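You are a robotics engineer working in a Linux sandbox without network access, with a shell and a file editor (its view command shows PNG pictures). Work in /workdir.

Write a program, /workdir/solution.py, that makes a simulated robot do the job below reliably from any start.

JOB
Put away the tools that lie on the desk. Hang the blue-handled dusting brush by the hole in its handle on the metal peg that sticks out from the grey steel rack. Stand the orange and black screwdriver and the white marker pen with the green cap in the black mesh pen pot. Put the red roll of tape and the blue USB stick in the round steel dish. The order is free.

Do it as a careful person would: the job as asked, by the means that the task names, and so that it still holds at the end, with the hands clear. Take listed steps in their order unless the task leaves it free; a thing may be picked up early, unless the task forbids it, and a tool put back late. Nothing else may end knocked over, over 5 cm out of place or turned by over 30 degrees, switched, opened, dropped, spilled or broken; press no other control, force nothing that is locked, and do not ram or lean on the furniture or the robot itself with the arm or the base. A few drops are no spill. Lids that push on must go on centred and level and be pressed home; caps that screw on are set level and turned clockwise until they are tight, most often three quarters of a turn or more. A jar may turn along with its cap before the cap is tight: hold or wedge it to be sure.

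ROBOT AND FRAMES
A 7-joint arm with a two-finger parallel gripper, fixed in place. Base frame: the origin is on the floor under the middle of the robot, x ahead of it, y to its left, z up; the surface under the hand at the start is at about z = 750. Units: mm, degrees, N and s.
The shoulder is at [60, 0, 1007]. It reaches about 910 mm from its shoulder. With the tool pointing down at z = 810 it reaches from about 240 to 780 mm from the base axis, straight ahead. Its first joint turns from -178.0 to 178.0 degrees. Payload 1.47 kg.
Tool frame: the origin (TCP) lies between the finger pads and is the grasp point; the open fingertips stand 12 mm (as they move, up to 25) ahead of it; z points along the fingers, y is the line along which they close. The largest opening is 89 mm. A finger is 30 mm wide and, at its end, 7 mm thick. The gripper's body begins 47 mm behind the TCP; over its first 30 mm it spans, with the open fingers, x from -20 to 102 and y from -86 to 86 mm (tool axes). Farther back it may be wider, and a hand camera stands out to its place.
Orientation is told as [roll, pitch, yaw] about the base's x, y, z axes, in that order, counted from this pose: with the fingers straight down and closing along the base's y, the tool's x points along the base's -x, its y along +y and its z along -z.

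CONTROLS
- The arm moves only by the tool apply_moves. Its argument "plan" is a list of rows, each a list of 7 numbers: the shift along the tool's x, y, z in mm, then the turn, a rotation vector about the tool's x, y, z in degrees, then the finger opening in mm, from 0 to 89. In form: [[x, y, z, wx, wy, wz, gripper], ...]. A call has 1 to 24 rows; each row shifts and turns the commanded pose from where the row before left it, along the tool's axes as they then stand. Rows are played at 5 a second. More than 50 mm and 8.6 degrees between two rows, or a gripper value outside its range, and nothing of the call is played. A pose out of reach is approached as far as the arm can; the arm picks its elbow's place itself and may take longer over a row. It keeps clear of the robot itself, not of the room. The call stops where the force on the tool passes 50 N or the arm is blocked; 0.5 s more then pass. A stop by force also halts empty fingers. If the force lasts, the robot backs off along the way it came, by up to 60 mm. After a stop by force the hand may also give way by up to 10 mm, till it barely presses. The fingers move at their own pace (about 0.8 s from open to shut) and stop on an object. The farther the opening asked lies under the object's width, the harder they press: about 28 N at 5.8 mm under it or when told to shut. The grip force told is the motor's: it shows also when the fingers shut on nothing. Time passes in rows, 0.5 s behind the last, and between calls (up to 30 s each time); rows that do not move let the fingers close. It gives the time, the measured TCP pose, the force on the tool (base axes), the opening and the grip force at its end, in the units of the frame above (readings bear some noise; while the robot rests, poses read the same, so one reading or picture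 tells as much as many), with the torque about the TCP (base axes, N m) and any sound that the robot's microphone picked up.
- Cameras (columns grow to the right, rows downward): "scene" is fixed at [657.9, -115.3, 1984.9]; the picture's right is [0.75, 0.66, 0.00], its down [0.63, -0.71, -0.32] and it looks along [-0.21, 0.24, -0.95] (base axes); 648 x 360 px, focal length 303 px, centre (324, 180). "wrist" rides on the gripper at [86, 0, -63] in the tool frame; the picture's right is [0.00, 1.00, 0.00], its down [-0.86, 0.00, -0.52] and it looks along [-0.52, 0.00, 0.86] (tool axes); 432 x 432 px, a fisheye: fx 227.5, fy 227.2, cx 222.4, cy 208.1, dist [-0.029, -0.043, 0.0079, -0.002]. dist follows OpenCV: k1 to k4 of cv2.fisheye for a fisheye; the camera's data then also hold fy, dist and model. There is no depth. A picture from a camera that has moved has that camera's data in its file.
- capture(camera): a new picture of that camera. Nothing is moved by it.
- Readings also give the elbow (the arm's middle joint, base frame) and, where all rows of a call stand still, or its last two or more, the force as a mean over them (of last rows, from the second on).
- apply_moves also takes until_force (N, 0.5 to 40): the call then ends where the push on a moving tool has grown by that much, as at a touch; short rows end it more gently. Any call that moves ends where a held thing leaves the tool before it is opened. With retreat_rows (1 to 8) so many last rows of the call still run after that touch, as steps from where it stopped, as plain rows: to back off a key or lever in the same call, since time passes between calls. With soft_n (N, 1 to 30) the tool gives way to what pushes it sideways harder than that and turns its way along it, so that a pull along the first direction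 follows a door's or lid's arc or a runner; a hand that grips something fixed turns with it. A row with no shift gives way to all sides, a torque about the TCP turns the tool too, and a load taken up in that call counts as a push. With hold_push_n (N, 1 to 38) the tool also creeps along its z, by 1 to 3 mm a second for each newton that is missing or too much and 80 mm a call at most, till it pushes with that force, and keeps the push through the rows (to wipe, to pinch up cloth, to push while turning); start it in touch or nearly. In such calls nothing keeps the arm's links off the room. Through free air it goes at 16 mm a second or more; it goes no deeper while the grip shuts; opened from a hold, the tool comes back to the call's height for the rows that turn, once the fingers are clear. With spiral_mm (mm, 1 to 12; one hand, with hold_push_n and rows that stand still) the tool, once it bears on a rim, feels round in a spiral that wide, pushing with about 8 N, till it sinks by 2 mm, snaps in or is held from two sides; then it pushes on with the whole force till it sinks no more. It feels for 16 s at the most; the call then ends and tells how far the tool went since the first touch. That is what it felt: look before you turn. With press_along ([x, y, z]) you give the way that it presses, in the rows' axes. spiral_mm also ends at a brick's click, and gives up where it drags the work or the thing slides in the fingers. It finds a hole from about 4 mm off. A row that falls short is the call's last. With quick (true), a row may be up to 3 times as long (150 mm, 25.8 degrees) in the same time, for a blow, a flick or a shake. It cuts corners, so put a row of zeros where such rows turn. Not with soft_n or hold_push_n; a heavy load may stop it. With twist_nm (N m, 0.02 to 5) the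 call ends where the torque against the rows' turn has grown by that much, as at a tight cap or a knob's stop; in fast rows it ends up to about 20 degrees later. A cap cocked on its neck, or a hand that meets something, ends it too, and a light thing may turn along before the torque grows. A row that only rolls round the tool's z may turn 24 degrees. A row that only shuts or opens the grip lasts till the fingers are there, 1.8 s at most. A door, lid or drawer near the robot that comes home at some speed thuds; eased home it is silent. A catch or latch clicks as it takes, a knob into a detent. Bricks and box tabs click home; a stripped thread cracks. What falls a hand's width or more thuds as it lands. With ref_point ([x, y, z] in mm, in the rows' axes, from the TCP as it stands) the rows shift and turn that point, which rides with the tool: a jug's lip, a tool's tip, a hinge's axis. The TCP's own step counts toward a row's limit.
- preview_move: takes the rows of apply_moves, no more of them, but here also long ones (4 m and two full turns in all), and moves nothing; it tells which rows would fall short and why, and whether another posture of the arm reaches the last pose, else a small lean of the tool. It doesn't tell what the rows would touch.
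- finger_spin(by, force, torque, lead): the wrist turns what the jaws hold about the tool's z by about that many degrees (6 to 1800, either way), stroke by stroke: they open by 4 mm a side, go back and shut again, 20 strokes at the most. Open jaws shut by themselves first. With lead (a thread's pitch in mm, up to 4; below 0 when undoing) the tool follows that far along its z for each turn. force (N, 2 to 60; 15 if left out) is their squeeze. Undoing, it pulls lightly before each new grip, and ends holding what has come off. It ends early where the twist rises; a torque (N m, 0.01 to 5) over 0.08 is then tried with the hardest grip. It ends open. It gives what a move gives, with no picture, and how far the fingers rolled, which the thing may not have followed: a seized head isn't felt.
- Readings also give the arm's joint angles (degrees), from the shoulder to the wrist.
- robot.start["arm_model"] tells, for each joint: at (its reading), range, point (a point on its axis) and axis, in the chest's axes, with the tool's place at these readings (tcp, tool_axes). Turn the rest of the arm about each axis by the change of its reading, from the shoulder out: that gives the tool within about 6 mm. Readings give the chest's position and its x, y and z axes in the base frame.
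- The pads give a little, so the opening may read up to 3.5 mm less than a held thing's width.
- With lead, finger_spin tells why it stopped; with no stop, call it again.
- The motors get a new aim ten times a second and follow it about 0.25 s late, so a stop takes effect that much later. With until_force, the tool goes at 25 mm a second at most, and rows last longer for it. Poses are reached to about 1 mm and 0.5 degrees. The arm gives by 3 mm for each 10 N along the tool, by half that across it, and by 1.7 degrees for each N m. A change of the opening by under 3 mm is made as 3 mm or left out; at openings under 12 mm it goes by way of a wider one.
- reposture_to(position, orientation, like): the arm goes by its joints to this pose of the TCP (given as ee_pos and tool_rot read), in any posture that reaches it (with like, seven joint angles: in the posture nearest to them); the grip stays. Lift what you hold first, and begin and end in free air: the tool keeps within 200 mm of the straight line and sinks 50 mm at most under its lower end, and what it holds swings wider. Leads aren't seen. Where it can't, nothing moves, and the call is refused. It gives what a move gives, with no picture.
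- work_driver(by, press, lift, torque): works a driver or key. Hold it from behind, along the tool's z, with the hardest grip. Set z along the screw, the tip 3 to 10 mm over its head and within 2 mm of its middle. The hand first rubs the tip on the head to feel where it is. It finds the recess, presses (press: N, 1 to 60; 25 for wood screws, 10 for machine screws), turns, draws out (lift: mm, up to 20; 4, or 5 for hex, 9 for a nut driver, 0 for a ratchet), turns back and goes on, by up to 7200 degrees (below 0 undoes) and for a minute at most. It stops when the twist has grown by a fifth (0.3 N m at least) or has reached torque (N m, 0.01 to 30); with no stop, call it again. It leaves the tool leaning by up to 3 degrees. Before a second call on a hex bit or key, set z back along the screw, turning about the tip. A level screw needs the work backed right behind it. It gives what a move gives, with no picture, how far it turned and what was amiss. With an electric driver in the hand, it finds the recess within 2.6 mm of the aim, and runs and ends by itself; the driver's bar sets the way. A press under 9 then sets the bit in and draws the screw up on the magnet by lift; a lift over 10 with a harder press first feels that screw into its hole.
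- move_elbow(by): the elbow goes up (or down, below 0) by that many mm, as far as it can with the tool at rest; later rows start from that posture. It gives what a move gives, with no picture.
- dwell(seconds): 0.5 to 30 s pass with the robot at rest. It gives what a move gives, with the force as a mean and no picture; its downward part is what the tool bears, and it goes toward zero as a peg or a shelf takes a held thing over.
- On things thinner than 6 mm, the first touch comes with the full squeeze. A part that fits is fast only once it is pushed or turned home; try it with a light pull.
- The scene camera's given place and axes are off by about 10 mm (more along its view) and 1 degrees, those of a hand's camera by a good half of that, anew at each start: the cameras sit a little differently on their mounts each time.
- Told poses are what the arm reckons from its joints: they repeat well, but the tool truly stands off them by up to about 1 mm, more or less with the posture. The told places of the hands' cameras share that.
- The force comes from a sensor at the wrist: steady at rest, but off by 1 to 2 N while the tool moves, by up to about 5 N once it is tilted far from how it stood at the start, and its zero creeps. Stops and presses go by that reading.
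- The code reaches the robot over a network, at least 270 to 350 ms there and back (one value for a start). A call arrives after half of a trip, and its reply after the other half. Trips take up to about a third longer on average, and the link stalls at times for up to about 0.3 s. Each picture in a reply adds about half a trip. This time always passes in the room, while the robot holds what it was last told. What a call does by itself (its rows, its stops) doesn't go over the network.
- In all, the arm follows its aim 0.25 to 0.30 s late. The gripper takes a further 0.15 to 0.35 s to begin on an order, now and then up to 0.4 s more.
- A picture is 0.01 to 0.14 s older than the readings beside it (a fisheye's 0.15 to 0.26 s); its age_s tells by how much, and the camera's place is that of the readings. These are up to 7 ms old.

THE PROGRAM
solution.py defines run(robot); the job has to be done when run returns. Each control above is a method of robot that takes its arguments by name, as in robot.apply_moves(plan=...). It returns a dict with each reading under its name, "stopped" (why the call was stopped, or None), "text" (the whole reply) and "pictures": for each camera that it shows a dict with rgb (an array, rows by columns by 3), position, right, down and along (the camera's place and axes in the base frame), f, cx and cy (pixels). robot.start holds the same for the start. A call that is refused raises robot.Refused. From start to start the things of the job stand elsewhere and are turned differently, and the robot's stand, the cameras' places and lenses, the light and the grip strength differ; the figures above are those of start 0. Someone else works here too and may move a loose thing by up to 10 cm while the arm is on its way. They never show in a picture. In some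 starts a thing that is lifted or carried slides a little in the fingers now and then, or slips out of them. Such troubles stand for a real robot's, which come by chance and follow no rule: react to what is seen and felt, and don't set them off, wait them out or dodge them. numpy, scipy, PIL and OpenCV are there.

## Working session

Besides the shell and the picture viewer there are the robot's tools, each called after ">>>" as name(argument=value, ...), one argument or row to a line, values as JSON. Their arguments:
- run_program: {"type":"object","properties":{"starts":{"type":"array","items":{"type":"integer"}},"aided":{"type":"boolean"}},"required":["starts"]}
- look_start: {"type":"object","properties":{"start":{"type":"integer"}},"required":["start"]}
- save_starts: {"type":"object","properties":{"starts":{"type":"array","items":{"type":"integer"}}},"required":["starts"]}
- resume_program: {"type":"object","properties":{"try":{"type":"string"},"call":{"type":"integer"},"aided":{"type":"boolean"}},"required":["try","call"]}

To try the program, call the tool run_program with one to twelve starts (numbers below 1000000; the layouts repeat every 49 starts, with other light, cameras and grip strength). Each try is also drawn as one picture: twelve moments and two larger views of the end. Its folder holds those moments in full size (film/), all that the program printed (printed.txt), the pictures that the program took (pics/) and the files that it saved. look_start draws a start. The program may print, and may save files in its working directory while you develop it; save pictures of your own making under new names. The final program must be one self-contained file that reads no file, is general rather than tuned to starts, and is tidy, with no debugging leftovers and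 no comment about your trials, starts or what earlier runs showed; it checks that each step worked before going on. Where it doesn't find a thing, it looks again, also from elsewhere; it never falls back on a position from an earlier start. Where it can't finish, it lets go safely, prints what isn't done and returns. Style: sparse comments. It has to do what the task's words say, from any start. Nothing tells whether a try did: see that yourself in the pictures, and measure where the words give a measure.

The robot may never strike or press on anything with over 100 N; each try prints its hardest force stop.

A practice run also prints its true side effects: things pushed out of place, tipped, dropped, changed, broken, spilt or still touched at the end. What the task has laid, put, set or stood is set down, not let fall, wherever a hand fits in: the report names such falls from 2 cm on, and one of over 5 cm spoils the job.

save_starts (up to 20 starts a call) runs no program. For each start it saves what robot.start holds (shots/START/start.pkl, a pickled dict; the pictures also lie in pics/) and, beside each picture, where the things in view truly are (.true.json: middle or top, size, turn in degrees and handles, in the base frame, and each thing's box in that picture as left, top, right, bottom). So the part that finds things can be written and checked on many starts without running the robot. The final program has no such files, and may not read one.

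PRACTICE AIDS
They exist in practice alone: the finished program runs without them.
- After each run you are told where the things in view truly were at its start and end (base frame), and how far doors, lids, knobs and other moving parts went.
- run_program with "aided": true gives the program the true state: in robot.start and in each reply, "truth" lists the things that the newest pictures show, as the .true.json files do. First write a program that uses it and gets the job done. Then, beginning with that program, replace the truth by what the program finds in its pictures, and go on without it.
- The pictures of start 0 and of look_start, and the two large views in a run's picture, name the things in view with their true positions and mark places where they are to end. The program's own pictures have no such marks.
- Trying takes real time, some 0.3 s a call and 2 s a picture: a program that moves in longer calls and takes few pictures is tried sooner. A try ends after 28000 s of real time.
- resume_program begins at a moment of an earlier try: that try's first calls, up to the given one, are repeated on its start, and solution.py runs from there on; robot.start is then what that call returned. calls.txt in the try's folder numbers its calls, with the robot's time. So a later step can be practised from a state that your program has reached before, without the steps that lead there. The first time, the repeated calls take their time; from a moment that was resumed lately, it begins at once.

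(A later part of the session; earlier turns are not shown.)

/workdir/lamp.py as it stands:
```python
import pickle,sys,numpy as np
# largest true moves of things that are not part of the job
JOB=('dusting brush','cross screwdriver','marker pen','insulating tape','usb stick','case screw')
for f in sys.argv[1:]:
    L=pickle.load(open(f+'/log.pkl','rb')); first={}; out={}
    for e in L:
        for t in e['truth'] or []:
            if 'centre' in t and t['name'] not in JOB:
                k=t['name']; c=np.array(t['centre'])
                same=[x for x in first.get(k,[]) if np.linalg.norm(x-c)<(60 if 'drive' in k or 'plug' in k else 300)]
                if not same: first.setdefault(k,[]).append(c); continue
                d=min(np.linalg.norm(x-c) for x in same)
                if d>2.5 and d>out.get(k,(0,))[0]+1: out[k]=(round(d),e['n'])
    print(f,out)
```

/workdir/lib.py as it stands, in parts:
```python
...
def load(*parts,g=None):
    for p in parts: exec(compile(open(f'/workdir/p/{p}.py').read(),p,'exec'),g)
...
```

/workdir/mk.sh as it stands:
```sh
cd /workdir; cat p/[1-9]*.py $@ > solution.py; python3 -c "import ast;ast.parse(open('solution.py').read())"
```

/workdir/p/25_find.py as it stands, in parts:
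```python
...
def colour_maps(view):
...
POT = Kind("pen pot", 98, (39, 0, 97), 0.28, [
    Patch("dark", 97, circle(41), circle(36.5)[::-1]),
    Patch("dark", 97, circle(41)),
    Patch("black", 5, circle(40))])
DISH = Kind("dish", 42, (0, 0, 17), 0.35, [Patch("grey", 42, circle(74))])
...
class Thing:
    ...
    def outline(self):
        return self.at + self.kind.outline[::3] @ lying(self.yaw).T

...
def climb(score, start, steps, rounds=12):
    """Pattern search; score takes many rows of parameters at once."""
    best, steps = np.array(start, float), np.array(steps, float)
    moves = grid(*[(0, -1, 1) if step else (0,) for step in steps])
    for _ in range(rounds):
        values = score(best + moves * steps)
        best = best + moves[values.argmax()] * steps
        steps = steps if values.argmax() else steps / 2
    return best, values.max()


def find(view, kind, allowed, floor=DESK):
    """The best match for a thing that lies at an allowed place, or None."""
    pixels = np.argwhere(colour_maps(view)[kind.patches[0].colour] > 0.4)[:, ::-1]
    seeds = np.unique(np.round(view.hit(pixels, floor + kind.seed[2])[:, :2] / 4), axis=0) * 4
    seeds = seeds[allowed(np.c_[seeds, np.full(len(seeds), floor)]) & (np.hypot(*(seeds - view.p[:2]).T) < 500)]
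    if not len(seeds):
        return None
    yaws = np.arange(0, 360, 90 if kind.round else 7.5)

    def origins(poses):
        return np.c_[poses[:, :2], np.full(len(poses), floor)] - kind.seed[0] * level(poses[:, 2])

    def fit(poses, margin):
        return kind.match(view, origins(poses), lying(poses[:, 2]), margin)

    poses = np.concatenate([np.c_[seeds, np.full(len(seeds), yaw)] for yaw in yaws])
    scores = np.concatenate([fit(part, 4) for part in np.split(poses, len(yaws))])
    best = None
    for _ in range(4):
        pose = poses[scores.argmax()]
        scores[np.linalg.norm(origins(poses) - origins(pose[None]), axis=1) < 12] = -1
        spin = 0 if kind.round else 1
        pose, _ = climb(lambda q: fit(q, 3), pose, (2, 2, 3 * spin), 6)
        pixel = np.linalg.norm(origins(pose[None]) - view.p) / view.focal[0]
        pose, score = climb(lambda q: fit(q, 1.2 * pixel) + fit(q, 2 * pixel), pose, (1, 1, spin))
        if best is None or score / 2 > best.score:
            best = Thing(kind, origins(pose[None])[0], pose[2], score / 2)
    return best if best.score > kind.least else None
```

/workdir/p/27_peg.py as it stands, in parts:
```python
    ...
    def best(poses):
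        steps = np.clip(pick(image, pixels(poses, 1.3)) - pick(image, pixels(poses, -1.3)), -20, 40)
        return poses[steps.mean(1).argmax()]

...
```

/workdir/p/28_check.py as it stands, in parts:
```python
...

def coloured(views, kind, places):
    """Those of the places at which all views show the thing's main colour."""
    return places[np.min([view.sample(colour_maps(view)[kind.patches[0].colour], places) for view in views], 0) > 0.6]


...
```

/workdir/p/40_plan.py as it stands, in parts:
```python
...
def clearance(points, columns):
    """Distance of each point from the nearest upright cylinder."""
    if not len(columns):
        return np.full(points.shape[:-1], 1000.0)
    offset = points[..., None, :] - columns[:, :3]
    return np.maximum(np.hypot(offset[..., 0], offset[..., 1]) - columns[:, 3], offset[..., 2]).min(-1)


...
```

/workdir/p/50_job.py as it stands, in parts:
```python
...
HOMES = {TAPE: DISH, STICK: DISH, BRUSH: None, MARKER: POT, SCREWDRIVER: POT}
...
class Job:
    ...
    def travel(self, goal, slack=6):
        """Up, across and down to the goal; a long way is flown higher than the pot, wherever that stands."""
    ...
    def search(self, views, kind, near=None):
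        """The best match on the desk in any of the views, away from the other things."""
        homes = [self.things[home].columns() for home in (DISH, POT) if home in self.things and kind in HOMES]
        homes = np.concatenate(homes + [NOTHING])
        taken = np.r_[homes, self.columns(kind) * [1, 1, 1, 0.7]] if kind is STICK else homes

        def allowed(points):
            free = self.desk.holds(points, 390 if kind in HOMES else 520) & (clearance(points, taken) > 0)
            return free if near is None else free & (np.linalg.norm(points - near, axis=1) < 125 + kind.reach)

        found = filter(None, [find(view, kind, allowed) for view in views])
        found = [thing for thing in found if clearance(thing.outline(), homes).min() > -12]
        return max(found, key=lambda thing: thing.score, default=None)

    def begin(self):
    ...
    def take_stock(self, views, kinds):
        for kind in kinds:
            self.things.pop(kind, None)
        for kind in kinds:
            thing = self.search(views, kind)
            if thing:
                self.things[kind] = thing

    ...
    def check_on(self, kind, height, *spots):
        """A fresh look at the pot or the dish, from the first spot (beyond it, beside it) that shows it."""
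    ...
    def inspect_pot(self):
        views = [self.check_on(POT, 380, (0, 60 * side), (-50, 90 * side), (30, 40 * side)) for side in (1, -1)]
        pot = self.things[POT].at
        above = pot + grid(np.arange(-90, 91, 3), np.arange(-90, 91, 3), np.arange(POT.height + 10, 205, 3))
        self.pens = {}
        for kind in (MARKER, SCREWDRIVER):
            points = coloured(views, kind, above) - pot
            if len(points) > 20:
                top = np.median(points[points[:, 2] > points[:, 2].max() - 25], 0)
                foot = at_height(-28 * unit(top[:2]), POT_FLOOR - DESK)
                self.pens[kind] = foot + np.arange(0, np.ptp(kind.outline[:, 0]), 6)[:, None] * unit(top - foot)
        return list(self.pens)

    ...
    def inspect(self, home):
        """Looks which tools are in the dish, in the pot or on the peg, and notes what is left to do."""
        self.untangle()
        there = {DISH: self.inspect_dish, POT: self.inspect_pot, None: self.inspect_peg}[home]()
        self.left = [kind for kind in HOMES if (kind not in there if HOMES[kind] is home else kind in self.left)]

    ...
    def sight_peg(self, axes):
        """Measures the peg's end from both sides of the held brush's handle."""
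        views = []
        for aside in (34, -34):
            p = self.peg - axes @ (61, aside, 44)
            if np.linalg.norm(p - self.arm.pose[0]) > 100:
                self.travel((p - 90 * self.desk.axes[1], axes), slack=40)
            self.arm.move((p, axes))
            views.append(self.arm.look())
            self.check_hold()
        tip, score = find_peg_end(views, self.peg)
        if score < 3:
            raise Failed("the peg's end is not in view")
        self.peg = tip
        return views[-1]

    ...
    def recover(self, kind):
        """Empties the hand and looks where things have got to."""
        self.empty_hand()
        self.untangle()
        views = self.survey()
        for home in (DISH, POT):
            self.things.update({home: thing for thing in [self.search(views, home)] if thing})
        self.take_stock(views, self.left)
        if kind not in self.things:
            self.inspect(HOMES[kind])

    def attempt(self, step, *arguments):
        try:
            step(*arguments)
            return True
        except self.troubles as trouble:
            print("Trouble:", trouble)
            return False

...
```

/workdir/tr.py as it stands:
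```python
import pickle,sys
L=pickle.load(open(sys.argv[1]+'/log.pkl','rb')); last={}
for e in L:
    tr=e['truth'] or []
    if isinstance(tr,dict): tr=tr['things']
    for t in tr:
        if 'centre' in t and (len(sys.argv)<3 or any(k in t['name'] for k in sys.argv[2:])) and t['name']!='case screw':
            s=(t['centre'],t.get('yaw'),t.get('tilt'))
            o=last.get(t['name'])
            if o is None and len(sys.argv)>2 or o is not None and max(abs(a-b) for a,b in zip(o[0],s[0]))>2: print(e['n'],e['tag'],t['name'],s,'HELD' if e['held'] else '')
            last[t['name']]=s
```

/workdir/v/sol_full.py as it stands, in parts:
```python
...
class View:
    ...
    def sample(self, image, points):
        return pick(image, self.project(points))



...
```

View /workdir/runs/033_start25/film.png

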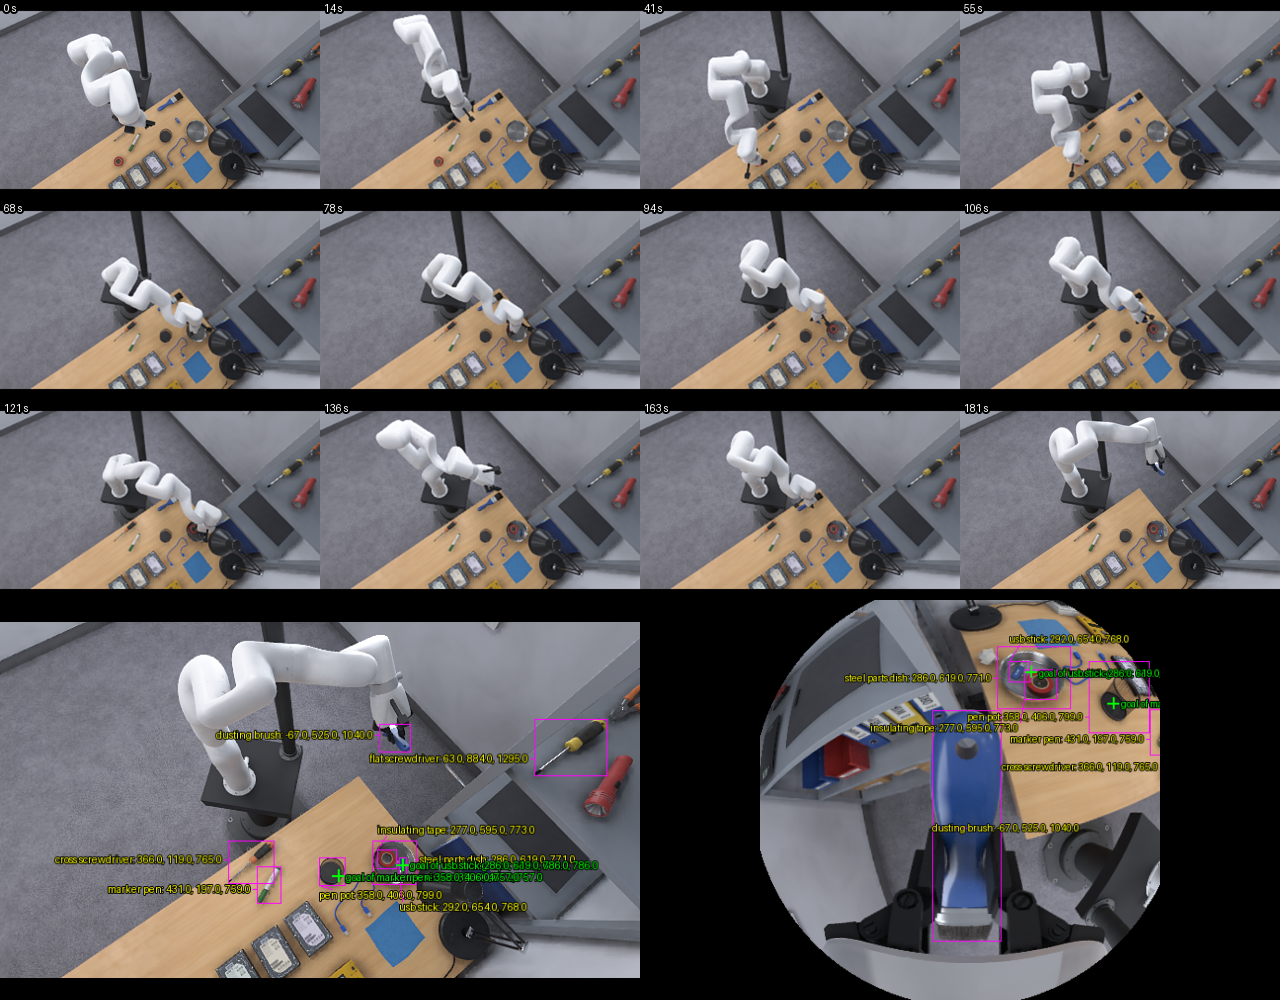

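```bash
cd /workdir && python3 - <<'E'
import json,glob,numpy as np
from collections import defaultdict
D=defaultdict(list)
for s in range(40):
    fs=sorted(glob.glob(f'shots/{s}/pics/*scene*.true.json'))
    if not fs: print(s,'none'); continue
    t=json.load(open(fs[0])); t=t['things'] if isinstance(t,dict) else t
    d=[x for x in t if x['name']=='steel parts dish'][0]
    D[(round(d['centre'][0],-1),round(d['centre'][1],-1),round(d['yaw']))].append(s)
for k in sorted(D): print(k,D[k])
E
ls runs | tr '\n' ' ' | cut -c1-1500
```

```text
(290.0, 620.0, -45) [25]
(360.0, 620.0, -45) [10, 23]
(430.0, 550.0, -45) [36]
(500.0, 480.0, -45) [33]
(530.0, 370.0, -45) [0, 1, 18, 31]
(530.0, 440.0, -45) [9, 11, 13, 17, 21, 32]
(570.0, 410.0, -45) [5, 6, 16, 19, 20, 27, 35, 38, 39]
(570.0, 480.0, -45) [34]
(600.0, 370.0, -45) [3, 37]
(600.0, 440.0, -45) [7, 8, 22, 24, 26, 28, 29, 30]
(640.0, -160.0, -90) [2]
(640.0, -120.0, -90) [12, 15]
(640.0, 410.0, -45) [14]
(690.0, -120.0, -90) [4]
002_start1 004_start0 005_start0 006_start0 007_start0 008_start0 009_start0 010_start0 011_start0 012_start0 013_start0 014_start0 015_start0 016_start0 017_start0 018_start0 019_start0 019_start10 019_start15 019_start19 019_start2 019_start27 020_start14 020_start2 020_start23 020_start25 020_start31 020_start34 020_start4 020_start7 021_start0 022_start0 023_start0 024_start0 025_start10 025_start15 025_start2 025_start23 026_start1 026_start3 027_start19 027_start30 027_start4 027_start5 027_start6 027_start8 028_start1 028_start19 028_start5 029_start1 029_start11 029_start12 029_start19 029_start7 029_start9 030_start1 031_start12 031_start13 031_start14 031_start16 031_start19 031_start2 032_start17 032_start18 032_start20 032_start21 032_start22 032_start24 032_start25 032_start26 033_start25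 
```

```bash
cd /workdir && python3 - <<'E'
def sub(f,a,b):
    s=open(f).read(); assert s.count(a)==1,(f,a,s.count(a)); open(f,'w').write(s.replace(a,b))
sub('p/50_job.py','self.travel((p - 90 * self.desk.axes[1], axes), slack=40)','self.travel((p + [70, -45, 0] @ self.desk.axes, axes), slack=40)')
sub('p/25_find.py','    return best if best.score > kind.least else None\n','    return best\n')
sub('p/50_job.py','''        found = filter(None, [find(view, kind, allowed) for view in views])
        found = [thing for thing in found if clearance(thing.outline(), homes).min() > -12]
        return max(found, key=lambda thing: thing.score, default=None)
''','''        def likely(thing):
            expected = near is not None and np.linalg.norm(thing.at - near) < 12
            return thing.score > kind.least * (0.65 if expected else 1) and clearance(thing.outline(), homes).min() > -12

        found = filter(None, [find(view, kind, allowed) for view in views])
        return max(filter(likely, found), key=lambda thing: thing.score, default=None)
''')
sub('p/50_job.py','''        self.take_stock(views, self.left)
        if kind not in self.things:
            self.inspect(HOMES[kind])
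''','''        if kind not in self.things:
            self.attempt(self.inspect, HOMES[kind])
        self.take_stock(views, self.left)
''')
E
grep -n "find(" *.py | grep -v solution | head; ./mk.sh p/dev.py
```

```text
t22.py:15:    t=T[n]; c=np.array(t['centre']); R=[find(w,k,on) for w in V]
t22.py:17:    f=[find(w,k,lambda P:on(P)&(np.hypot(*(P-c)[:,:2].T)>k.radius+k.ends[1]+25)) for w in V]; f=[x for x in f if x]; fb=max(f,key=lambda r:r.score) if f else None
t28.py:11:        r=find(View(e['pic'],88.7,m),k,lambda P:np.hypot(*(P-c)[:,:2].T)<150)
t29.py:7:r=find(v,BRUSH,lambda P:np.hypot(*(P-c)[:,:2].T)<150)
t31.py:10:        print(name,a['n'],[(k.name,len(coloured(views,k,above)),[getattr(find(v,k,lambda P:np.hypot(*(P-pot)[:,:2].T)<220),'score',None) for v in views]) for k in (MARKER,SCREWDRIVER)])
t32.py:17:        r=find(v,k,lambda P:np.hypot(*(P-c)[:,:2].T)<150)
t37.py:11:            th=find(v,POT,lambda p:np.linalg.norm(p-c,axis=1)<166)
```

>>> run_program(
  starts=[25,27,28,29,31,32,33],
  aided=true,
)

```text
start 25: the program ran to its end; ended at 421 s after 221 calls; force stops 0; side effects: none; picture: runs/034_start25/film.png
truly, at the start (base frame, mm): dusting brush middle [96.0, 405.0, 758.0], turned 134.0 degrees; rack peg top [85.0, 693.0, 1124.0], turned -45.0 degrees; cross screwdriver middle [366.0, 119.0, 765.0], turned -37.0 degrees; pen pot middle [358.0, 406.0, 799.0], turned 59.0 degrees; marker pen middle [431.0, 197.0, 759.0], turned -19.0 degrees; insulating tape middle [571.0, 121.0, 759.0], turned 167.0 degrees; steel parts dish middle [286.0, 619.0, 771.0], turned -45.0 degrees; usb stick middle [232.0, 482.0, 754.0], turned 44.0 degrees
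truly, at the end (base frame, mm): dusting brush middle [66.0, 674.0, 1020.0], turned -135.0 degrees; rack peg top [85.0, 693.0, 1124.0], turned -45.0 degrees; cross screwdriver middle [374.0, 399.0, 845.0], turned 123.0 degrees; pen pot middle [358.0, 406.0, 799.0], turned 59.0 degrees; marker pen middle [356.0, 411.0, 815.0], turned 119.0 degrees; insulating tape middle [277.0, 595.0, 773.0], turned -119.0 degrees; steel parts dish middle [286.0, 619.0, 771.0], turned -45.0 degrees; usb stick middle [285.0, 655.0, 768.0], turned 0.0 degrees; paper ball middle [301.0, 743.0, 768.0]; patch lead middle [420.0, 503.0, 753.0]; left patch plug middle [465.0, 550.0, 757.0], turned -45.0 degrees; microfibre cloth middle [520.0, 652.0, 751.0], its own corners [[412.0, 648.0, 751.0], [521.0, 548.0, 751.0], [623.0, 654.0, 751.0], [515.0, 754.0, 751.0]], 100% lying open; right patch plug middle [536.0, 480.0, 757.0], turned -45.0 degrees; desk lamp middle [435.0, 789.0, 978.0], turned -25.0 degrees; desk lamp switch middle [508.0, 835.0, 772.0], slid to -0.0 (shut 0.0, open 2.0); hard drive middle [549.0, 359.0, 760.0], turned -43.0 degrees
truly, parts that move: desk lamp switch slides from 0 (shut) to 2 (open) mm: -0 at the start, -0 to -0 on the way, -0 at the end; cable test button slides from 0 (shut) to 2 (open) mm: -0 at the start, -0 to -0 on the way, -0 at the end; cable tester power switch slides from 0 (shut) to 12 (open) mm: 0 at the start, 0 to 0 on the way, 0 at the end; label print button slides from 0 (shut) to 2 (open) mm: -0 at the start, -0 to -0 on the way, -0 at the end

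start 27: the program ran to its end; ended at 474 s after 240 calls; force stops 0; side effects: none; picture: runs/034_start27/film.png
truly, at the start (base frame, mm): dusting brush middle [370.0, 251.0, 758.0], turned -49.0 degrees; rack peg top [368.0, 481.0, 1124.0], turned -45.0 degrees; cross screwdriver middle [756.0, -132.0, 765.0], turned -105.0 degrees; pen pot middle [632.0, -51.0, 799.0], turned 142.0 degrees; marker pen middle [573.0, 37.0, 759.0], turned 48.0 degrees; insulating tape middle [682.0, 53.0, 759.0], turned -144.0 degrees; steel parts dish middle [569.0, 407.0, 771.0], turned -45.0 degrees; usb stick middle [527.0, 174.0, 754.0], turned -65.0 degrees
truly, at the end (base frame, mm): dusting brush middle [340.0, 454.0, 1021.0], turned -139.0 degrees; rack peg top [368.0, 481.0, 1124.0], turned -45.0 degrees; cross screwdriver middle [756.0, -132.0, 765.0], turned -105.0 degrees; pen pot middle [632.0, -51.0, 799.0], turned 142.0 degrees; marker pen middle [636.0, -40.0, 818.0], turned -124.0 degrees; insulating tape middle [560.0, 382.0, 773.0], turned -78.0 degrees; steel parts dish middle [569.0, 407.0, 771.0], turned -45.0 degrees; usb stick middle [568.0, 444.0, 768.0], turned 15.0 degrees; paper ball middle [584.0, 531.0, 768.0]; patch lead middle [702.0, 291.0, 753.0]; left patch plug middle [748.0, 338.0, 757.0], turned -45.0 degrees; microfibre cloth middle [803.0, 440.0, 751.0], its own corners [[695.0, 436.0, 751.0], [804.0, 336.0, 751.0], [906.0, 442.0, 751.0], [798.0, 542.0, 751.0]], 100% lying open; desk lamp middle [718.0, 577.0, 978.0], turned -25.0 degrees; right patch plug middle [819.0, 268.0, 757.0], turned -45.0 degrees; desk lamp switch middle [791.0, 623.0, 772.0], slid to -0.0 (shut 0.0, open 2.0); hard drive middle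 [832.0, 147.0, 760.0], turned -43.0 degrees
truly, parts that move: desk lamp switch slides from 0 (shut) to 2 (open) mm: -0 at the start, -0 to -0 on the way, -0 at the end; cable tester power switch slides from 0 (shut) to 12 (open) mm: 0 at the start, 0 to 0 on the way, 0 at the end; cable test button slides from 0 (shut) to 2 (open) mm: -0 at the start, -0 to -0 on the way, -0 at the end
Trouble: the tape is not between the fingers
Trouble: the USB stick has slipped out

start 28: the program ran to its end; ended at 560 s after 284 calls; force stops 0; side effects: none; picture: runs/034_start28/film.png
truly, at the start (base frame, mm): dusting brush middle [419.0, 262.0, 758.0], turned 39.0 degrees; rack peg top [403.0, 516.0, 1124.0], turned -45.0 degrees; cross screwdriver middle [677.0, -42.0, 765.0], turned -53.0 degrees; pen pot middle [658.0, 245.0, 799.0], turned -98.0 degrees; marker pen middle [832.0, -39.0, 759.0], turned -100.0 degrees; insulating tape middle [594.0, 102.0, 759.0], turned 41.0 degrees; steel parts dish middle [604.0, 442.0, 771.0], turned -45.0 degrees; usb stick middle [521.0, 227.0, 754.0], turned -99.0 degrees
truly, at the end (base frame, mm): dusting brush middle [373.0, 487.0, 1022.0], turned -136.0 degrees; rack peg top [403.0, 516.0, 1124.0], turned -45.0 degrees; cross screwdriver middle [653.0, 183.0, 845.0], turned -87.0 degrees; pen pot middle [658.0, 168.0, 799.0], turned -98.0 degrees; marker pen middle [661.0, 165.0, 815.0], turned -58.0 degrees; insulating tape middle [584.0, 420.0, 775.0], turned 30.0 degrees; steel parts dish middle [604.0, 442.0, 771.0], turned -45.0 degrees; usb stick middle [598.0, 476.0, 768.0], turned 179.0 degrees; case screw middle [598.0, 463.0, 768.0], turned -25.0 degrees; case screw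 middle [631.0, 444.0, 768.0], turned 170.0 degrees; paper ball middle [619.0, 566.0, 768.0]; patch lead middle [738.0, 327.0, 753.0]; left patch plug middle [783.0, 374.0, 757.0], turned -45.0 degrees; microfibre cloth middle [838.0, 475.0, 751.0], its own corners [[731.0, 471.0, 751.0], [839.0, 371.0, 751.0], [942.0, 477.0, 751.0], [833.0, 577.0, 751.0]], 100% lying open; desk lamp middle [753.0, 613.0, 978.0], turned -25.0 degrees; right patch plug middle [854.0, 303.0, 757.0], turned -45.0 degrees
truly, parts that move: desk lamp switch slides from 0 (shut) to 2 (open) mm: -0 at the start, -0 to -0 on the way, -0 at the end; cable tester power switch slides from 0 (shut) to 12 (open) mm: 0 at the start, 0 to 0 on the way, 0 at the end; label print button slides from 0 (shut) to 2 (open) mm: -0 at the start, -0 to -0 on the way, -0 at the end; dock clone button slides from 0 (shut) to 2 (open) mm: -0 at the start, -0 to -0 on the way, -0 at the end; dock test button slides from 0 (shut) to 2 (open) mm: -0 at the start, -0 to -0 on the way, -0 at the end; dock erase button slides from 0 (shut) to 2 (open) mm: -0 at the start, -0 to -0 on the way, -0 at the end; cable test button slides from 0 (shut) to 2 (open) mm: -0 at the start, -0 to -0 on the way, -0 at the end
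Trouble: stopped in row 4: the held thing left the tool; the commanded pose is now the measured one
Trouble: the screwdriver has slipped out

start 29: the program ran to its end; ended at 527 s after 276 calls; force stops 0; side effects: none; picture: runs/034_start29/film.png
truly, at the start (base frame, mm): dusting brush middle [452.0, 260.0, 758.0], turned -45.0 degrees; rack peg top [403.0, 516.0, 1124.0], turned -45.0 degrees; cross screwdriver middle [629.0, 21.0, 765.0], turned -45.0 degrees; pen pot middle [643.0, 166.0, 799.0], turned -57.0 degrees; marker pen middle [744.0, 79.0, 759.0], turned 19.0 degrees; insulating tape middle [791.0, -60.0, 759.0], turned -78.0 degrees; steel parts dish middle [604.0, 442.0, 771.0], turned -45.0 degrees; usb stick middle [548.0, 328.0, 754.0], turned 121.0 degrees
truly, at the end (base frame, mm): dusting brush middle [371.0, 484.0, 1022.0], turned -135.0 degrees; rack peg top [403.0, 516.0, 1124.0], turned -45.0 degrees; cross screwdriver middle [636.0, 179.0, 844.0], turned -44.0 degrees; pen pot middle [643.0, 164.0, 799.0], turned -57.0 degrees; marker pen middle [647.0, 157.0, 817.0], turned -50.0 degrees; insulating tape middle [631.0, 440.0, 773.0], turned -71.0 degrees; steel parts dish middle [604.0, 442.0, 771.0], turned -45.0 degrees; usb stick middle [580.0, 472.0, 768.0], turned 45.0 degrees; case screw middle [600.0, 461.0, 768.0], turned -25.0 degrees; paper ball middle [619.0, 566.0, 768.0]; patch lead middle [738.0, 327.0, 753.0]; left patch plug middle [783.0, 374.0, 757.0], turned -45.0 degrees; microfibre cloth middle [838.0, 475.0, 751.0], its own corners [[731.0, 471.0, 751.0], [839.0, 371.0, 751.0], [942.0, 477.0, 751.0], [833.0, 577.0, 751.0]], 100% lying open; desk lamp middle [753.0, 613.0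, 978.0], turned -25.0 degrees; right patch plug middle [854.0, 303.0, 757.0], turned -45.0 degrees; desk lamp switch middle [826.0, 658.0, 772.0], slid to -0.0 (shut 0.0, open 2.0)
truly, parts that move: desk lamp switch slides from 0 (shut) to 2 (open) mm: -0 at the start, -0 to -0 on the way, -0 at the end; dock clone button slides from 0 (shut) to 2 (open) mm: -0 at the start, -0 to -0 on the way, -0 at the end; label print button slides from 0 (shut) to 2 (open) mm: -0 at the start, -0 to -0 on the way, -0 at the end; dock test button slides from 0 (shut) to 2 (open) mm: -0 at the start, -0 to -0 on the way, -0 at the end; cable test button slides from 0 (shut) to 2 (open) mm: -0 at the start, -0 to -0 on the way, -0 at the end; cable tester power switch slides from 0 (shut) to 12 (open) mm: 0 at the start, 0 to 0 on the way, 0 at the end
Trouble: stopped in row 7: the held thing left the tool; the commanded pose is now the measured one
Trouble: stopped in row 14: the held thing left the tool; the commanded pose is now the measured one

start 31: the program ran to its end; ended at 430 s after 226 calls; force stops 0; side effects: none; picture: runs/034_start31/film.png
truly, at the start (base frame, mm): dusting brush middle [402.0, 146.0, 758.0], turned -48.0 degrees; rack peg top [332.0, 446.0, 1124.0], turned -45.0 degrees; cross screwdriver middle [562.0, -16.0, 765.0], turned 137.0 degrees; pen pot middle [524.0, 175.0, 799.0], turned -49.0 degrees; marker pen middle [762.0, -81.0, 759.0], turned 109.0 degrees; insulating tape middle [724.0, -192.0, 759.0], turned 20.0 degrees; steel parts dish middle [534.0, 371.0, 771.0], turned -45.0 degrees; usb stick middle [416.0, 279.0, 754.0], turned -157.0 degrees
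truly, at the end (base frame, mm): dusting brush middle [303.0, 418.0, 1021.0], turned -140.0 degrees; rack peg top [332.0, 446.0, 1124.0], turned -45.0 degrees; cross screwdriver middle [478.0, 211.0, 845.0], turned 105.0 degrees; pen pot middle [483.0, 227.0, 799.0], turned -52.0 degrees; marker pen middle [484.0, 237.0, 818.0], turned 87.0 degrees; insulating tape middle [515.0, 350.0, 773.0], turned 64.0 degrees; steel parts dish middle [534.0, 371.0, 771.0], turned -45.0 degrees; usb stick middle [526.0, 406.0, 768.0], turned 180.0 degrees; paper ball middle [548.0, 496.0, 768.0]; patch lead middle [667.0, 256.0, 753.0]; left patch plug middle [713.0, 303.0, 757.0], turned -45.0 degrees; microfibre cloth middle [768.0, 404.0, 751.0], its own corners [[660.0, 400.0, 751.0], [769.0, 301.0, 751.0], [871.0, 407.0, 751.0], [762.0, 506.0, 751.0]], 100% lying open; desk lamp middle [682.0, 542.0, 978.0], turned -25.0 degrees; right patch plug middle [783.0, 232.0, 757.0], turned -45.0 degrees; desk lamp switch middle [755.0, 587.0, 772.0], slid to -0.0 (shut 0.0, open 2.0); hard drive middle [797.0, 111.0, 760.0], turned -43.0 degrees
truly, parts that move: desk lamp switch slides from 0 (shut) to 2 (open) mm: -0 at the start, -0 to -0 on the way, -0 at the end; label print button slides from 0 (shut) to 2 (open) mm: -0 at the start, -0 to -0 on the way, -0 at the end; cable test button slides from 0 (shut) to 2 (open) mm: -0 at the start, -0 to -0 on the way, -0 at the end; cable tester power switch slides from 0 (shut) to 12 (open) mm: 0 at the start, 0 to 0 on the way, 0 at the end

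start 32: the program ran to its end; ended at 479 s after 247 calls; force stops 0; side effects: none; picture: runs/034_start32/film.png
truly, at the start (base frame, mm): dusting brush middle [365.0, 314.0, 758.0], turned 65.0 degrees; rack peg top [332.0, 516.0, 1124.0], turned -45.0 degrees; cross screwdriver middle [551.0, 53.0, 765.0], turned 136.0 degrees; pen pot middle [557.0, 205.0, 799.0], turned 65.0 degrees; marker pen middle [714.0, -102.0, 759.0], turned 7.0 degrees; insulating tape middle [730.0, 59.0, 759.0], turned -33.0 degrees; steel parts dish middle [534.0, 442.0, 771.0], turned -45.0 degrees; usb stick middle [493.0, 294.0, 754.0], turned 139.0 degrees; flat screwdriver middle [311.0, 707.0, 1295.0], turned -45.0 degrees
truly, at the end (base frame, mm): dusting brush middle [302.0, 488.0, 1022.0], turned -139.0 degrees; rack peg top [332.0, 516.0, 1124.0], turned -45.0 degrees; cross screwdriver middle [562.0, 191.0, 845.0], turned 91.0 degrees; pen pot middle [557.0, 206.0, 799.0], turned 65.0 degrees; marker pen middle [552.0, 212.0, 815.0], turned -93.0 degrees; insulating tape middle [515.0, 420.0, 773.0], turned 7.0 degrees; steel parts dish middle [534.0, 442.0, 771.0], turned -45.0 degrees; usb stick middle [520.0, 477.0, 768.0], turned -165.0 degrees; paper ball middle [548.0, 566.0, 768.0]; patch lead middle [667.0, 326.0, 753.0]; left patch plug middle [713.0, 374.0, 757.0], turned -45.0 degrees; microfibre cloth middle [768.0, 475.0, 751.0], its own corners [[660.0, 471.0, 751.0], [769.0, 371.0, 751.0], [871.0, 477.0, 751.0], [762.0, 577.0, 751.0]], 100% lying open; desk lamp middle [682.0, 613.0, 978.0], turned -25.0 degrees; right patch plug middle [783.0, 303.0, 757.0], turned -45.0 degrees; desk lamp switch middle [755.0, 658.0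, 772.0], slid to -0.0 (shut 0.0, open 2.0); hard drive middle [797.0, 182.0, 760.0], turned -43.0 degrees
truly, parts that move: desk lamp switch slides from 0 (shut) to 2 (open) mm: -0 at the start, -0 to -0 on the way, -0 at the end; cable test button slides from 0 (shut) to 2 (open) mm: -0 at the start, -0 to -0 on the way, -0 at the end; cable tester power switch slides from 0 (shut) to 12 (open) mm: 0 at the start, 0 to 0 on the way, 0 at the end; label print button slides from 0 (shut) to 2 (open) mm: -0 at the start, -0 to -0 on the way, -0 at the end
Trouble: stopped in row 12: the held thing left the tool; the commanded pose is now the measured one

start 33: the program ran to its end; ended at 664 s after 350 calls; force stops 0; side effects: none; picture: runs/034_start33/film.png
truly, at the start (base frame, mm): dusting brush middle [341.0, 209.0, 758.0], turned -30.0 degrees; rack peg top [297.0, 552.0, 1124.0], turned -45.0 degrees; cross screwdriver middle [573.0, 35.0, 765.0], turned -41.0 degrees; pen pot middle [529.0, 266.0, 799.0], turned 77.0 degrees; marker pen middle [646.0, 43.0, 759.0], turned -35.0 degrees; insulating tape middle [778.0, -28.0, 759.0], turned 60.0 degrees; steel parts dish middle [498.0, 477.0, 771.0], turned -45.0 degrees; usb stick middle [381.0, 315.0, 754.0], turned -157.0 degrees; flat screwdriver middle [275.0, 743.0, 1295.0], turned -45.0 degrees
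truly, at the end (base frame, mm): dusting brush middle [269.0, 524.0, 1021.0], turned -138.0 degrees; rack peg top [297.0, 552.0, 1124.0], turned -45.0 degrees; cross screwdriver middle [524.0, 250.0, 845.0], turned 104.0 degrees; pen pot middle [529.0, 266.0, 799.0], turned 76.0 degrees; marker pen middle [528.0, 279.0, 818.0], turned -90.0 degrees; insulating tape middle [488.0, 451.0, 773.0], turned 120.0 degrees; steel parts dish middle [498.0, 477.0, 771.0], turned -45.0 degrees; usb stick middle [484.0, 513.0, 768.0], turned -165.0 degrees; paper ball middle [513.0, 602.0, 768.0]; patch lead middle [632.0, 362.0, 753.0]; left patch plug middle [677.0, 409.0, 757.0], turned -45.0 degrees; microfibre cloth middle [732.0, 510.0, 751.0], its own corners [[625.0, 506.0, 751.0], [733.0, 407.0, 751.0], [835.0, 513.0, 751.0], [727.0, 612.0, 751.0]], 100% lying open; desk lamp middle [647.0, 648.0, 978.0], turned -25.0 degrees; right patch plug middle [748.0, 338.0, 757.0], turned -45.0 degrees; desk lamp switch middle [720.0, 693.0, 772.0], slid to -0.0 (shut 0.0, open 2.0); hard drive middle [761.0, 217.0, 760.0], turned -43.0 degrees
truly, parts that move: desk lamp switch slides from 0 (shut) to 2 (open) mm: -0 at the start, -0 to -0 on the way, -0 at the end; dock clone button slides from 0 (shut) to 2 (open) mm: -0 at the start, -0 to -0 on the way, -0 at the end; dock test button slides from 0 (shut) to 2 (open) mm: -0 at the start, -0 to -0 on the way, -0 at the end; dock erase button slides from 0 (shut) to 2 (open) mm: -0 at the start, -0 to -0 on the way, -0 at the end; cable test button slides from 0 (shut) to 2 (open) mm: -0 at the start, -0 to -0 on the way, -0 at the end; label print button slides from 0 (shut) to 2 (open) mm: -0 at the start, -0 to -0 on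 the way, -0 at the end; cable tester power switch slides from 0 (shut) to 12 (open) mm: 0 at the start, 0 to 0 on the way, 0 at the end
Trouble: the marker has slipped out
Trouble: stopped in row 4: the held thing left the tool; the commanded pose is now the measured one
Trouble: the screwdriver has slipped out
Trouble: stopped in row 6: the held thing left the tool; the commanded pose is now the measured one
```

```bash
cd /workdir && for d in runs/034_start*; do echo == $d; grep "!!\|unwound\|hangs False\|SHIFT" $d/notes.txt | cut -c1-200; grep -c bend $d/notes.txt; done; python3 lamp.py runs/034_start*; sed -n '/grasp marker/,$p' runs/034_start27/notes.txt | cut -c1-170;  python3 - <<'E'
import pickle,cv2,numpy as np
L=pickle.load(open('runs/034_start27/log.pkl','rb'))
es=[e for e in L if e['tag']=='check_on'][-5:-3]
print([e['n'] for e in es])
cv2.imwrite('v/a.png',np.hstack([e['pic']['rgb'][...,::-1] for e in es]))
E
```

```text
== runs/034_start25
21
== runs/034_start27
[24] !! FAILED in take the tape is not between the fingers [680.   51.8 776.6] [-10.  40.  14.  97.   2.  38. -61.]
[74] !! FAILED in lay_in_dish the USB stick has slipped out [560.5 441.4 841.4] [ 40.  38.   4.  87. -11.  45.  35.]
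26
== runs/034_start28
[50] !! FAILED in check_on stopped in row 4: the held thing left the tool; the commanded pose is now the measured one [516.7 264.8 838.3] [  7.  15.  21. 128.   9.  25. -50.]
[216] !! FAILED in take the screwdriver has slipped out [640.7   8.  821.2] [ 20.  26. -13. 115. -53.  33. 107.]
22
== runs/034_start29
[27] !! FAILED in check_on stopped in row 7: the held thing left the tool; the commanded pose is now the measured one [722.4  42.6 899.4] [  8.  30.  -6.  92.  11.  43. -14.]
[189] !! FAILED in aim_at_pot stopped in row 14: the held thing left the tool; the commanded pose is now the measured one [634.3 171.2 999. ] [ 46.  13. -25. 104. -21.  48. -75.]
22
== runs/034_start31
24
== runs/034_start32
[159] !! FAILED in aim_at_pot stopped in row 12: the held thing left the tool; the commanded pose is now the measured one [512.8 244.1 999.7] [ 19.  -5.   3. 124.  27.  45.  43.]
19
== runs/034_start33
[164] !! FAILED in aim_at_pot the marker has slipped out [ 529.5  289.6 1003.7] [ 26.   6.  -4. 111.  36.  57.  93.]
[226] !! FAILED in check_on stopped in row 4: the held thing left the tool; the commanded pose is now the measured one [520.1  94.6 908.5] [-17.  -5.  36. 139. -47.  35.  92.]
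[256] !! FAILED in take the screwdriver has slipped out [506.2  64.2 821.8] [-18.   8.  35. 141. -73.  37. 123.]
[288] !! FAILED in check_on stopped in row 6: the held thing left the tool; the commanded pose is now the measured one [487.7 127.2 923. ] [ -7. -12.  31. 143. -31.  34.  71.]
22
runs/034_start25 {}
runs/034_start27 {}
runs/034_start28 {'pen pot': (76, 19)}
runs/034_start29 {}
runs/034_start31 {'pen pot': (66, 18)}
runs/034_start32 {}
runs/034_start33 {}
[201] grasp marker -54 lean [  0. -36.] yaw 0 open 38 bite 7.0 stretch 319 twist 49
[204]   follow marker 0.81 [-3.   0.3] -0 moved 1
[208]   feel False z 780.9 F [-0.6 -1.1  1.1]
[210] took marker w 16.8
[213]    in hand [1.8 2.2 0.4] tilt 6 vs 6 w 16.8
[213]   follow pen pot 0.55 [-0.3  1.4] 0 moved 0
[217]    in hand [1.3 1.5 0.6] tilt 68 vs 68 w 16.8
[217]   follow pen pot 0.46 [0.7 1.2] 0 moved 1
[219]   feel True z 884.3 F [-0.8 -0.3  0.9]
[220] let go at [475.7  85.4 884.3] wrist [ 514.  -50. 1109.] lean 32 J [ -7.  21.  -7. 109.  45.  50.  77.]
[225]   follow pen pot 0.52 [-0.   1.7] 0 moved 1
[228]   follow pen pot 0.52 [0.1 3. ] 0 moved 1
[228] inspect pen pot left [] specks  {'marker': [19.0, 27.0, 124.0], 'screwdriver': [82.0, -21.0, 170.0]}
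[231]   follow pen pot 0.52 [-0.3  1.5] 0 moved 1
[234]   follow pen pot 0.52 [-0.   2.6] 0 moved 1
[234] inspect pen pot left [] specks  {'marker': [19.0, 27.0, 124.0], 'screwdriver': [82.0, -21.0, 170.0]}
[237]   hangs True
[237] inspect None left [] specks  
[240]   follow dish 0.45 [-3.5 -1.4] 0 moved 1
[240] inspect dish left [] specks [[-18.0, -6.0], [-11.0, -32.0], [-5.0, 21.0], [7.0, -11.0], [12.0, -30.0], [28.0, 1.0], [30.0, -13.0]] 
cpu 46
[225, 228]
```

View /workdir/v/a.png

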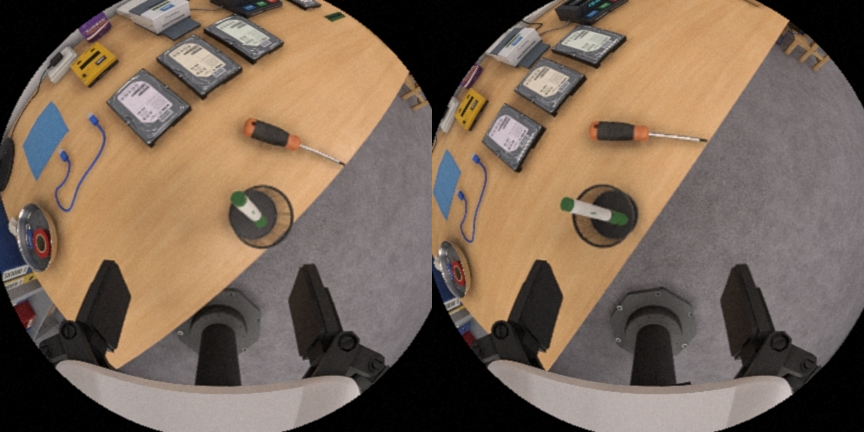

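```bash
cd /workdir && python3 - <<'E'
def sub(f,a,b):
    s=open(f).read(); assert s.count(a)==1,(f,a,s.count(a)); open(f,'w').write(s.replace(a,b))
sub('p/28_check.py','''def coloured(views, kind, places):
    """Those of the places at which all views show the thing's main colour."""
    return places[np.min([view.sample(colour_maps(view)[kind.patches[0].colour], places) for view in views], 0) > 0.6]
''','''def coloured(views, kind, places, needed=1):
    """Those of the places at which so many of the views show the thing's main colour."""
    shown = [view.sample(colour_maps(view)[kind.patches[0].colour], places) > 0.6 for view in views]
    return places[np.sum(shown, 0) >= needed]
''')
sub('p/50_job.py','''        views = [self.check_on(POT, 380, (0, 60 * side), (-50, 90 * side), (30, 40 * side)) for side in (1, -1)]
''','''        corners = (20, 55), (20, -55), (-70, -55), (-70, 55)
        views = [self.check_on(POT, 380, corner, np.multiply(corner, 1.5)) for corner in corners]
''')
sub('p/50_job.py','points = coloured(views, kind, above) - pot','points = coloured(views, kind, above, needed=3) - pot')
sub('p/50_job.py','''        there = {DISH: self.inspect_dish, POT: self.inspect_pot, None: self.inspect_peg}[home]()
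''','''        seen = {DISH: self.inspect_dish, POT: self.inspect_pot, None: self.inspect_peg}[home]()
        there = [kind for kind in seen if kind not in self.things]
''')
E
sed -n '/grasp marker/,$p' runs/034_start33/notes.txt | cut -c1-190 | grep -v "follow pen\|follow dish"; sed -n '/grasp screw/,$p' runs/034_start28/notes.txt | cut -c1-190 | grep -v "follow pen\|follow dish" | head -20; python3 tr.py runs/034_start33 "cross screwdriver" "marker pen" | head -40
```

```text
[147] grasp marker -54 lean [  0. -36.] yaw 0 open 38 bite 7.0 stretch 383 twist -44
[151]   follow marker 0.80 [-0.1  2.1] -1 moved 4
[155]   feel False z 781.2 F [ 0.5 -0.1  0.8]
[157] took marker w 16.8
[158]    stopped: stopped in row 16: the held thing left the tool; the commanded pose is now the measured one
[160]    in hand [-104.2   26.6  176.9] tilt 0 vs 9 w 0.0
[164]    in hand [ 65.8  51.3 171.7] tilt 0 vs 68 w 0.0
[164] !! FAILED in aim_at_pot the marker has slipped out [ 529.5  289.6 1003.7] [ 26.   6.  -4. 111.  36.  57.  93.]
[166] let go at [ 274.6  234.6 1003.6] wrist [ 374.  136. 1229.] lean 32 J [ 26.   6.  -4. 111.  36.  57.  93.]
[182] inspect pen pot left ['marker', 'screwdriver'] specks  {}
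[183] grasp marker -54 lean [  0. -36.] yaw 0 open 38 bite 7.0 stretch 273 twist -6
[187]   follow marker 0.81 [-1.3  0.8] 0 moved 2
[191]   feel False z 781.2 F [ 0.3 -0.3  0.4]
[193] took marker w 16.8
[196]    in hand [0.1 1.3 1. ] tilt 9 vs 9 w 16.8
[201]    in hand [-0.8  1.7  2.8] tilt 71 vs 68 w 16.8
[203]   feel True z 885.8 F [ 0.2 -0.   0.5]
[204] let go at [285.8 222.2 886. ] wrist [ 386.  124. 1111.] lean 32 J [-27.  20.  52. 121.  24.  36.  92.]
[214] inspect pen pot left ['screwdriver'] specks  {'marker': [-3.0, 31.0, 125.0]}
[215] grasp screwdriver -58 lean [  0. -36.] yaw 0 open 51 bite 13.5 stretch 329 twist -51
[219]   follow screwdriver 0.53 [-0.6  0.7] -1 moved 3
[223]   feel False z 780.2 F [0.6 0.  0.8]
[225] took screwdriver w 33.2
[226]    stopped: stopped in row 4: the held thing left the tool; the commanded pose is now the measured one
[226] !! FAILED in check_on stopped in row 4: the held thing left the tool; the commanded pose is now the measured one [520.1  94.6 908.5] [-17.  -5.  36. 139. -47.  35.  92.]
[228] let go at [407.1  91.3 908.5] wrist [ 261.   71. 1129.] lean 34 J [-17.  -5.  36. 139. -47.  36.  92.]
[245] inspect pen pot left ['screwdriver'] specks  {'marker': [-2.0, 30.0, 126.0]}
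[246] grasp screwdriver -58 lean [  0. -36.] yaw 0 open 51 bite 13.5 stretch 307 twist -51
[250]   follow screwdriver 0.57 [1.6 4.1] 3 moved 4
[254]   feel False z 780.2 F [ 0.6 -0.2  0.4]
[256]    stopped: stopped in row 5: the held thing left the tool; the commanded pose is now the measured one
[256] !! FAILED in take the screwdriver has slipped out [506.2  64.2 821.8] [-18.   8.  35. 141. -73.  37. 123.]
[258] let go at [419.   60.  821.7] wrist [ 263.   56. 1036.] lean 36 J [-18.   8.  35. 141. -73.  37. 123.]
[276] inspect pen pot left ['screwdriver'] specks  {'marker': [0.0, 31.0, 125.0]}
[277] grasp screwdriver -58 lean [  0. -36.] yaw 0 open 51 bite 13.5 stretch 309 twist -52
[281]   follow screwdriver 0.59 [1.7 3.2] 3 moved 3
[285]   feel False z 780.4 F [ 0.6 -0.1  0.7]
[287] took screwdriver w 29.6
[288]    stopped: stopped in row 6: the held thing left the tool; the commanded pose is now the measured one
[288] !! FAILED in check_on stopped in row 6: the held thing left the tool; the commanded pose is now the measured one [487.7 127.2 923. ] [ -7. -12.  31. 143. -31.  34.  71.]
[290] let go at [361.3  91.1 922.8] wrist [ 238.   57. 1155.] lean 29 J [ -7. -12.  31. 143. -31.  34.  71.]
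[308] inspect pen pot left ['screwdriver'] specks  {'marker': [-3.0, 31.0, 125.0]}
[309] grasp screwdriver -58 lean [  0. -14.] yaw 0 open 51 bite 13.5 stretch 509 twist -96
[312]   follow screwdriver 0.42 [-0.4  0.6] -1 moved 2
[316]   feel False z 779.8 F [0.2 0.1 0.4]
[318] took screwdriver w 33.2
[322]    in hand [0.3 0.2 0.6] tilt 13 vs 13 w 32.8
[327]    in hand [0.8 0.  0.8] tilt 65 vs 64 w 31.6
[329]   feel True z 909.5 F [0.9 0.4 0.3]
[330] let go at [306.  192.4 909.5] wrist [ 128.  292. 1079.] lean 50 J [ 39.  31.   9.  92. -45.  91. -44.]
[338] inspect pen pot left [] specks  {'marker': [0.0, 31.0, 125.0], 'screwdriver': [6.0, -58.0, 185.0]}
[344] inspect pen pot left [] specks  {'marker': [0.0, 33.0, 124.0], 'screwdriver': [6.0, -58.0, 185.0]}
[347]   hangs True
[347] inspect None left [] specks  
[350] inspect dish left [] specks [[-30.0, 15.0], [-15.0, -6.0], [-14.0, -31.0], [-7.0, 18.0], [7.0, -22.0], [28.0, -11.0]] 
cpu 59
[206] grasp screwdriver -58 lean [  0. -36.] yaw 0 open 51 bite 13.5 stretch 436 twist -54
[210]   follow screwdriver 0.52 [-0.7  2.6] -1 moved 3
[214]   feel False z 780.7 F [-0.3 -0.1 -0.6]
[216]    stopped: stopped in row 5: the held thing left the tool; the commanded pose is now the measured one
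[216] !! FAILED in take the screwdriver has slipped out [640.7   8.  821.2] [ 20.  26. -13. 115. -53.  33. 107.]
[218] let go at [447.2  64.7 821. ] wrist [ 293.   87. 1035.] lean 36 J [ 20.  26. -13. 115. -53.  33. 107.]
[238] inspect pen pot left ['screwdriver'] specks  {'marker': [6.0, -19.0, 130.0]}
[239] grasp screwdriver -58 lean [  0. -36.] yaw 0 open 51 bite 13.5 stretch 429 twist -53
[242]   follow screwdriver 0.52 [0.2 3.3] 1 moved 3
[246]   feel False z 780.7 F [-0.2  0.1 -0.4]
[248] took screwdriver w 33.7
[252]    in hand [1.3 1.9 1.1] tilt 19 vs 3 w 33.3
[257]    in hand [2.2 1.3 0.6] tilt 66 vs 64 w 31.4
[259]   feel True z 912.8 F [-0.3  0.1  0.1]
[260] let go at [313.5 187.5 912.8] wrist [ 421.  126. 1147.] lean 28 J [-6. 32. 19. 88. 20. 66. 77.]
[270] inspect pen pot left [] specks  {'marker': [11.0, -17.0, 130.0], 'screwdriver': [-6.0, 53.0, 187.0]}
[278] inspect pen pot left [] specks  {'marker': [11.0, -17.0, 130.0], 'screwdriver': [-6.0, 53.0, 187.0]}
[281]   hangs True
[281] inspect None left [] specks  
[284] inspect dish left [] specks [[-27.0, -4.0], [-16.0, -30.0], [-4.0, 20.0], [1.0, 34.0], [16.0, -30.0], [28.0, 1.0]] 
0 start cross screwdriver ([573.0, 35.0, 765.0], -41.0, 0) 
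0 start marker pen ([646.0, 43.0, 759.0], -35.0, 0) 
160 check_on marker pen ([479.0, 322.0, 759.0], 33.0, 0) HELD
196 check_on marker pen ([471.0, 349.0, 963.0], 40.0, 9) HELD
201 aim_at_pot marker pen ([528.0, 290.0, 937.0], -90.0, 71) HELD
210 check_on marker pen ([527.0, 279.0, 818.0], -89.0, 66) 
232 survey cross screwdriver ([547.0, 19.0, 762.0], -47.0, 101) 
263 survey cross screwdriver ([548.0, 24.0, 762.0], -47.0, 101) 
294 survey cross screwdriver ([619.0, 109.0, 765.0], -79.0, 0) 
322 check_on cross screwdriver ([472.0, 352.0, 993.0], 41.0, 13) HELD
327 aim_at_pot cross screwdriver ([522.0, 233.0, 968.0], 105.0, 65) HELD
335 check_on cross screwdriver ([524.0, 250.0, 845.0], 104.0, 60) 
```

```bash
cd /workdir && python3 - <<'E'
import pickle,cv2,numpy as np
L=pickle.load(open('runs/034_start33/log.pkl','rb'))
es=[e for e in L if e['n'] in (219,250,281)]
for e in es: print([t for t in e['truth'] if t['name']=='cross screwdriver'])
cv2.imwrite('v/a.png',np.hstack([cv2.resize(e['pic']['rgb'][20:300,110:330,::-1],None,fx=2,fy=2,interpolation=cv2.INTER_CUBIC) for e in es]))
E
grep -h -A3 "grasp screwdriver" runs/02[5-9]*/notes.txt runs/03[1-4]*/notes.txt | grep "grasp screwdriver" | awk '{print $6,$7,$8}' | sort | uniq -c
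```

```text
[{'name': 'cross screwdriver', 'centre': [573.0, 35.0, 765.0], 'size': [204.0, 34.0, 31.0], 'yaw': -41.0, 'tilt': 0, 'foot_top_z': [750.0, 781.0], 'handles': [[531.0, 72.0, 765.0]]}]
[{'name': 'cross screwdriver', 'centre': [547.0, 19.0, 762.0], 'size': [204.0, 34.0, 31.0], 'yaw': -47.0, 'tilt': 101, 'foot_top_z': [736.0, 789.0], 'handles': [[509.0, 61.0, 766.0]]}]
[{'name': 'cross screwdriver', 'centre': [548.0, 24.0, 762.0], 'size': [204.0, 34.0, 31.0], 'yaw': -47.0, 'tilt': 101, 'foot_top_z': [736.0, 789.0], 'handles': [[510.0, 65.0, 766.0]]}]
      2 [ -0. -14.]
      9 [ 0. -0.]
      4 [ 0. -14.]
      3 [ 0. -26.]
     17 [ 0. -36.]
      7 [ 0. 12.]
      1 [ 14. -26.]
      1 [ 7. -36.]
      1 [ 8. 12.]
      2 [-13. -36.] yaw
      1 [-21. 12.] yaw
```

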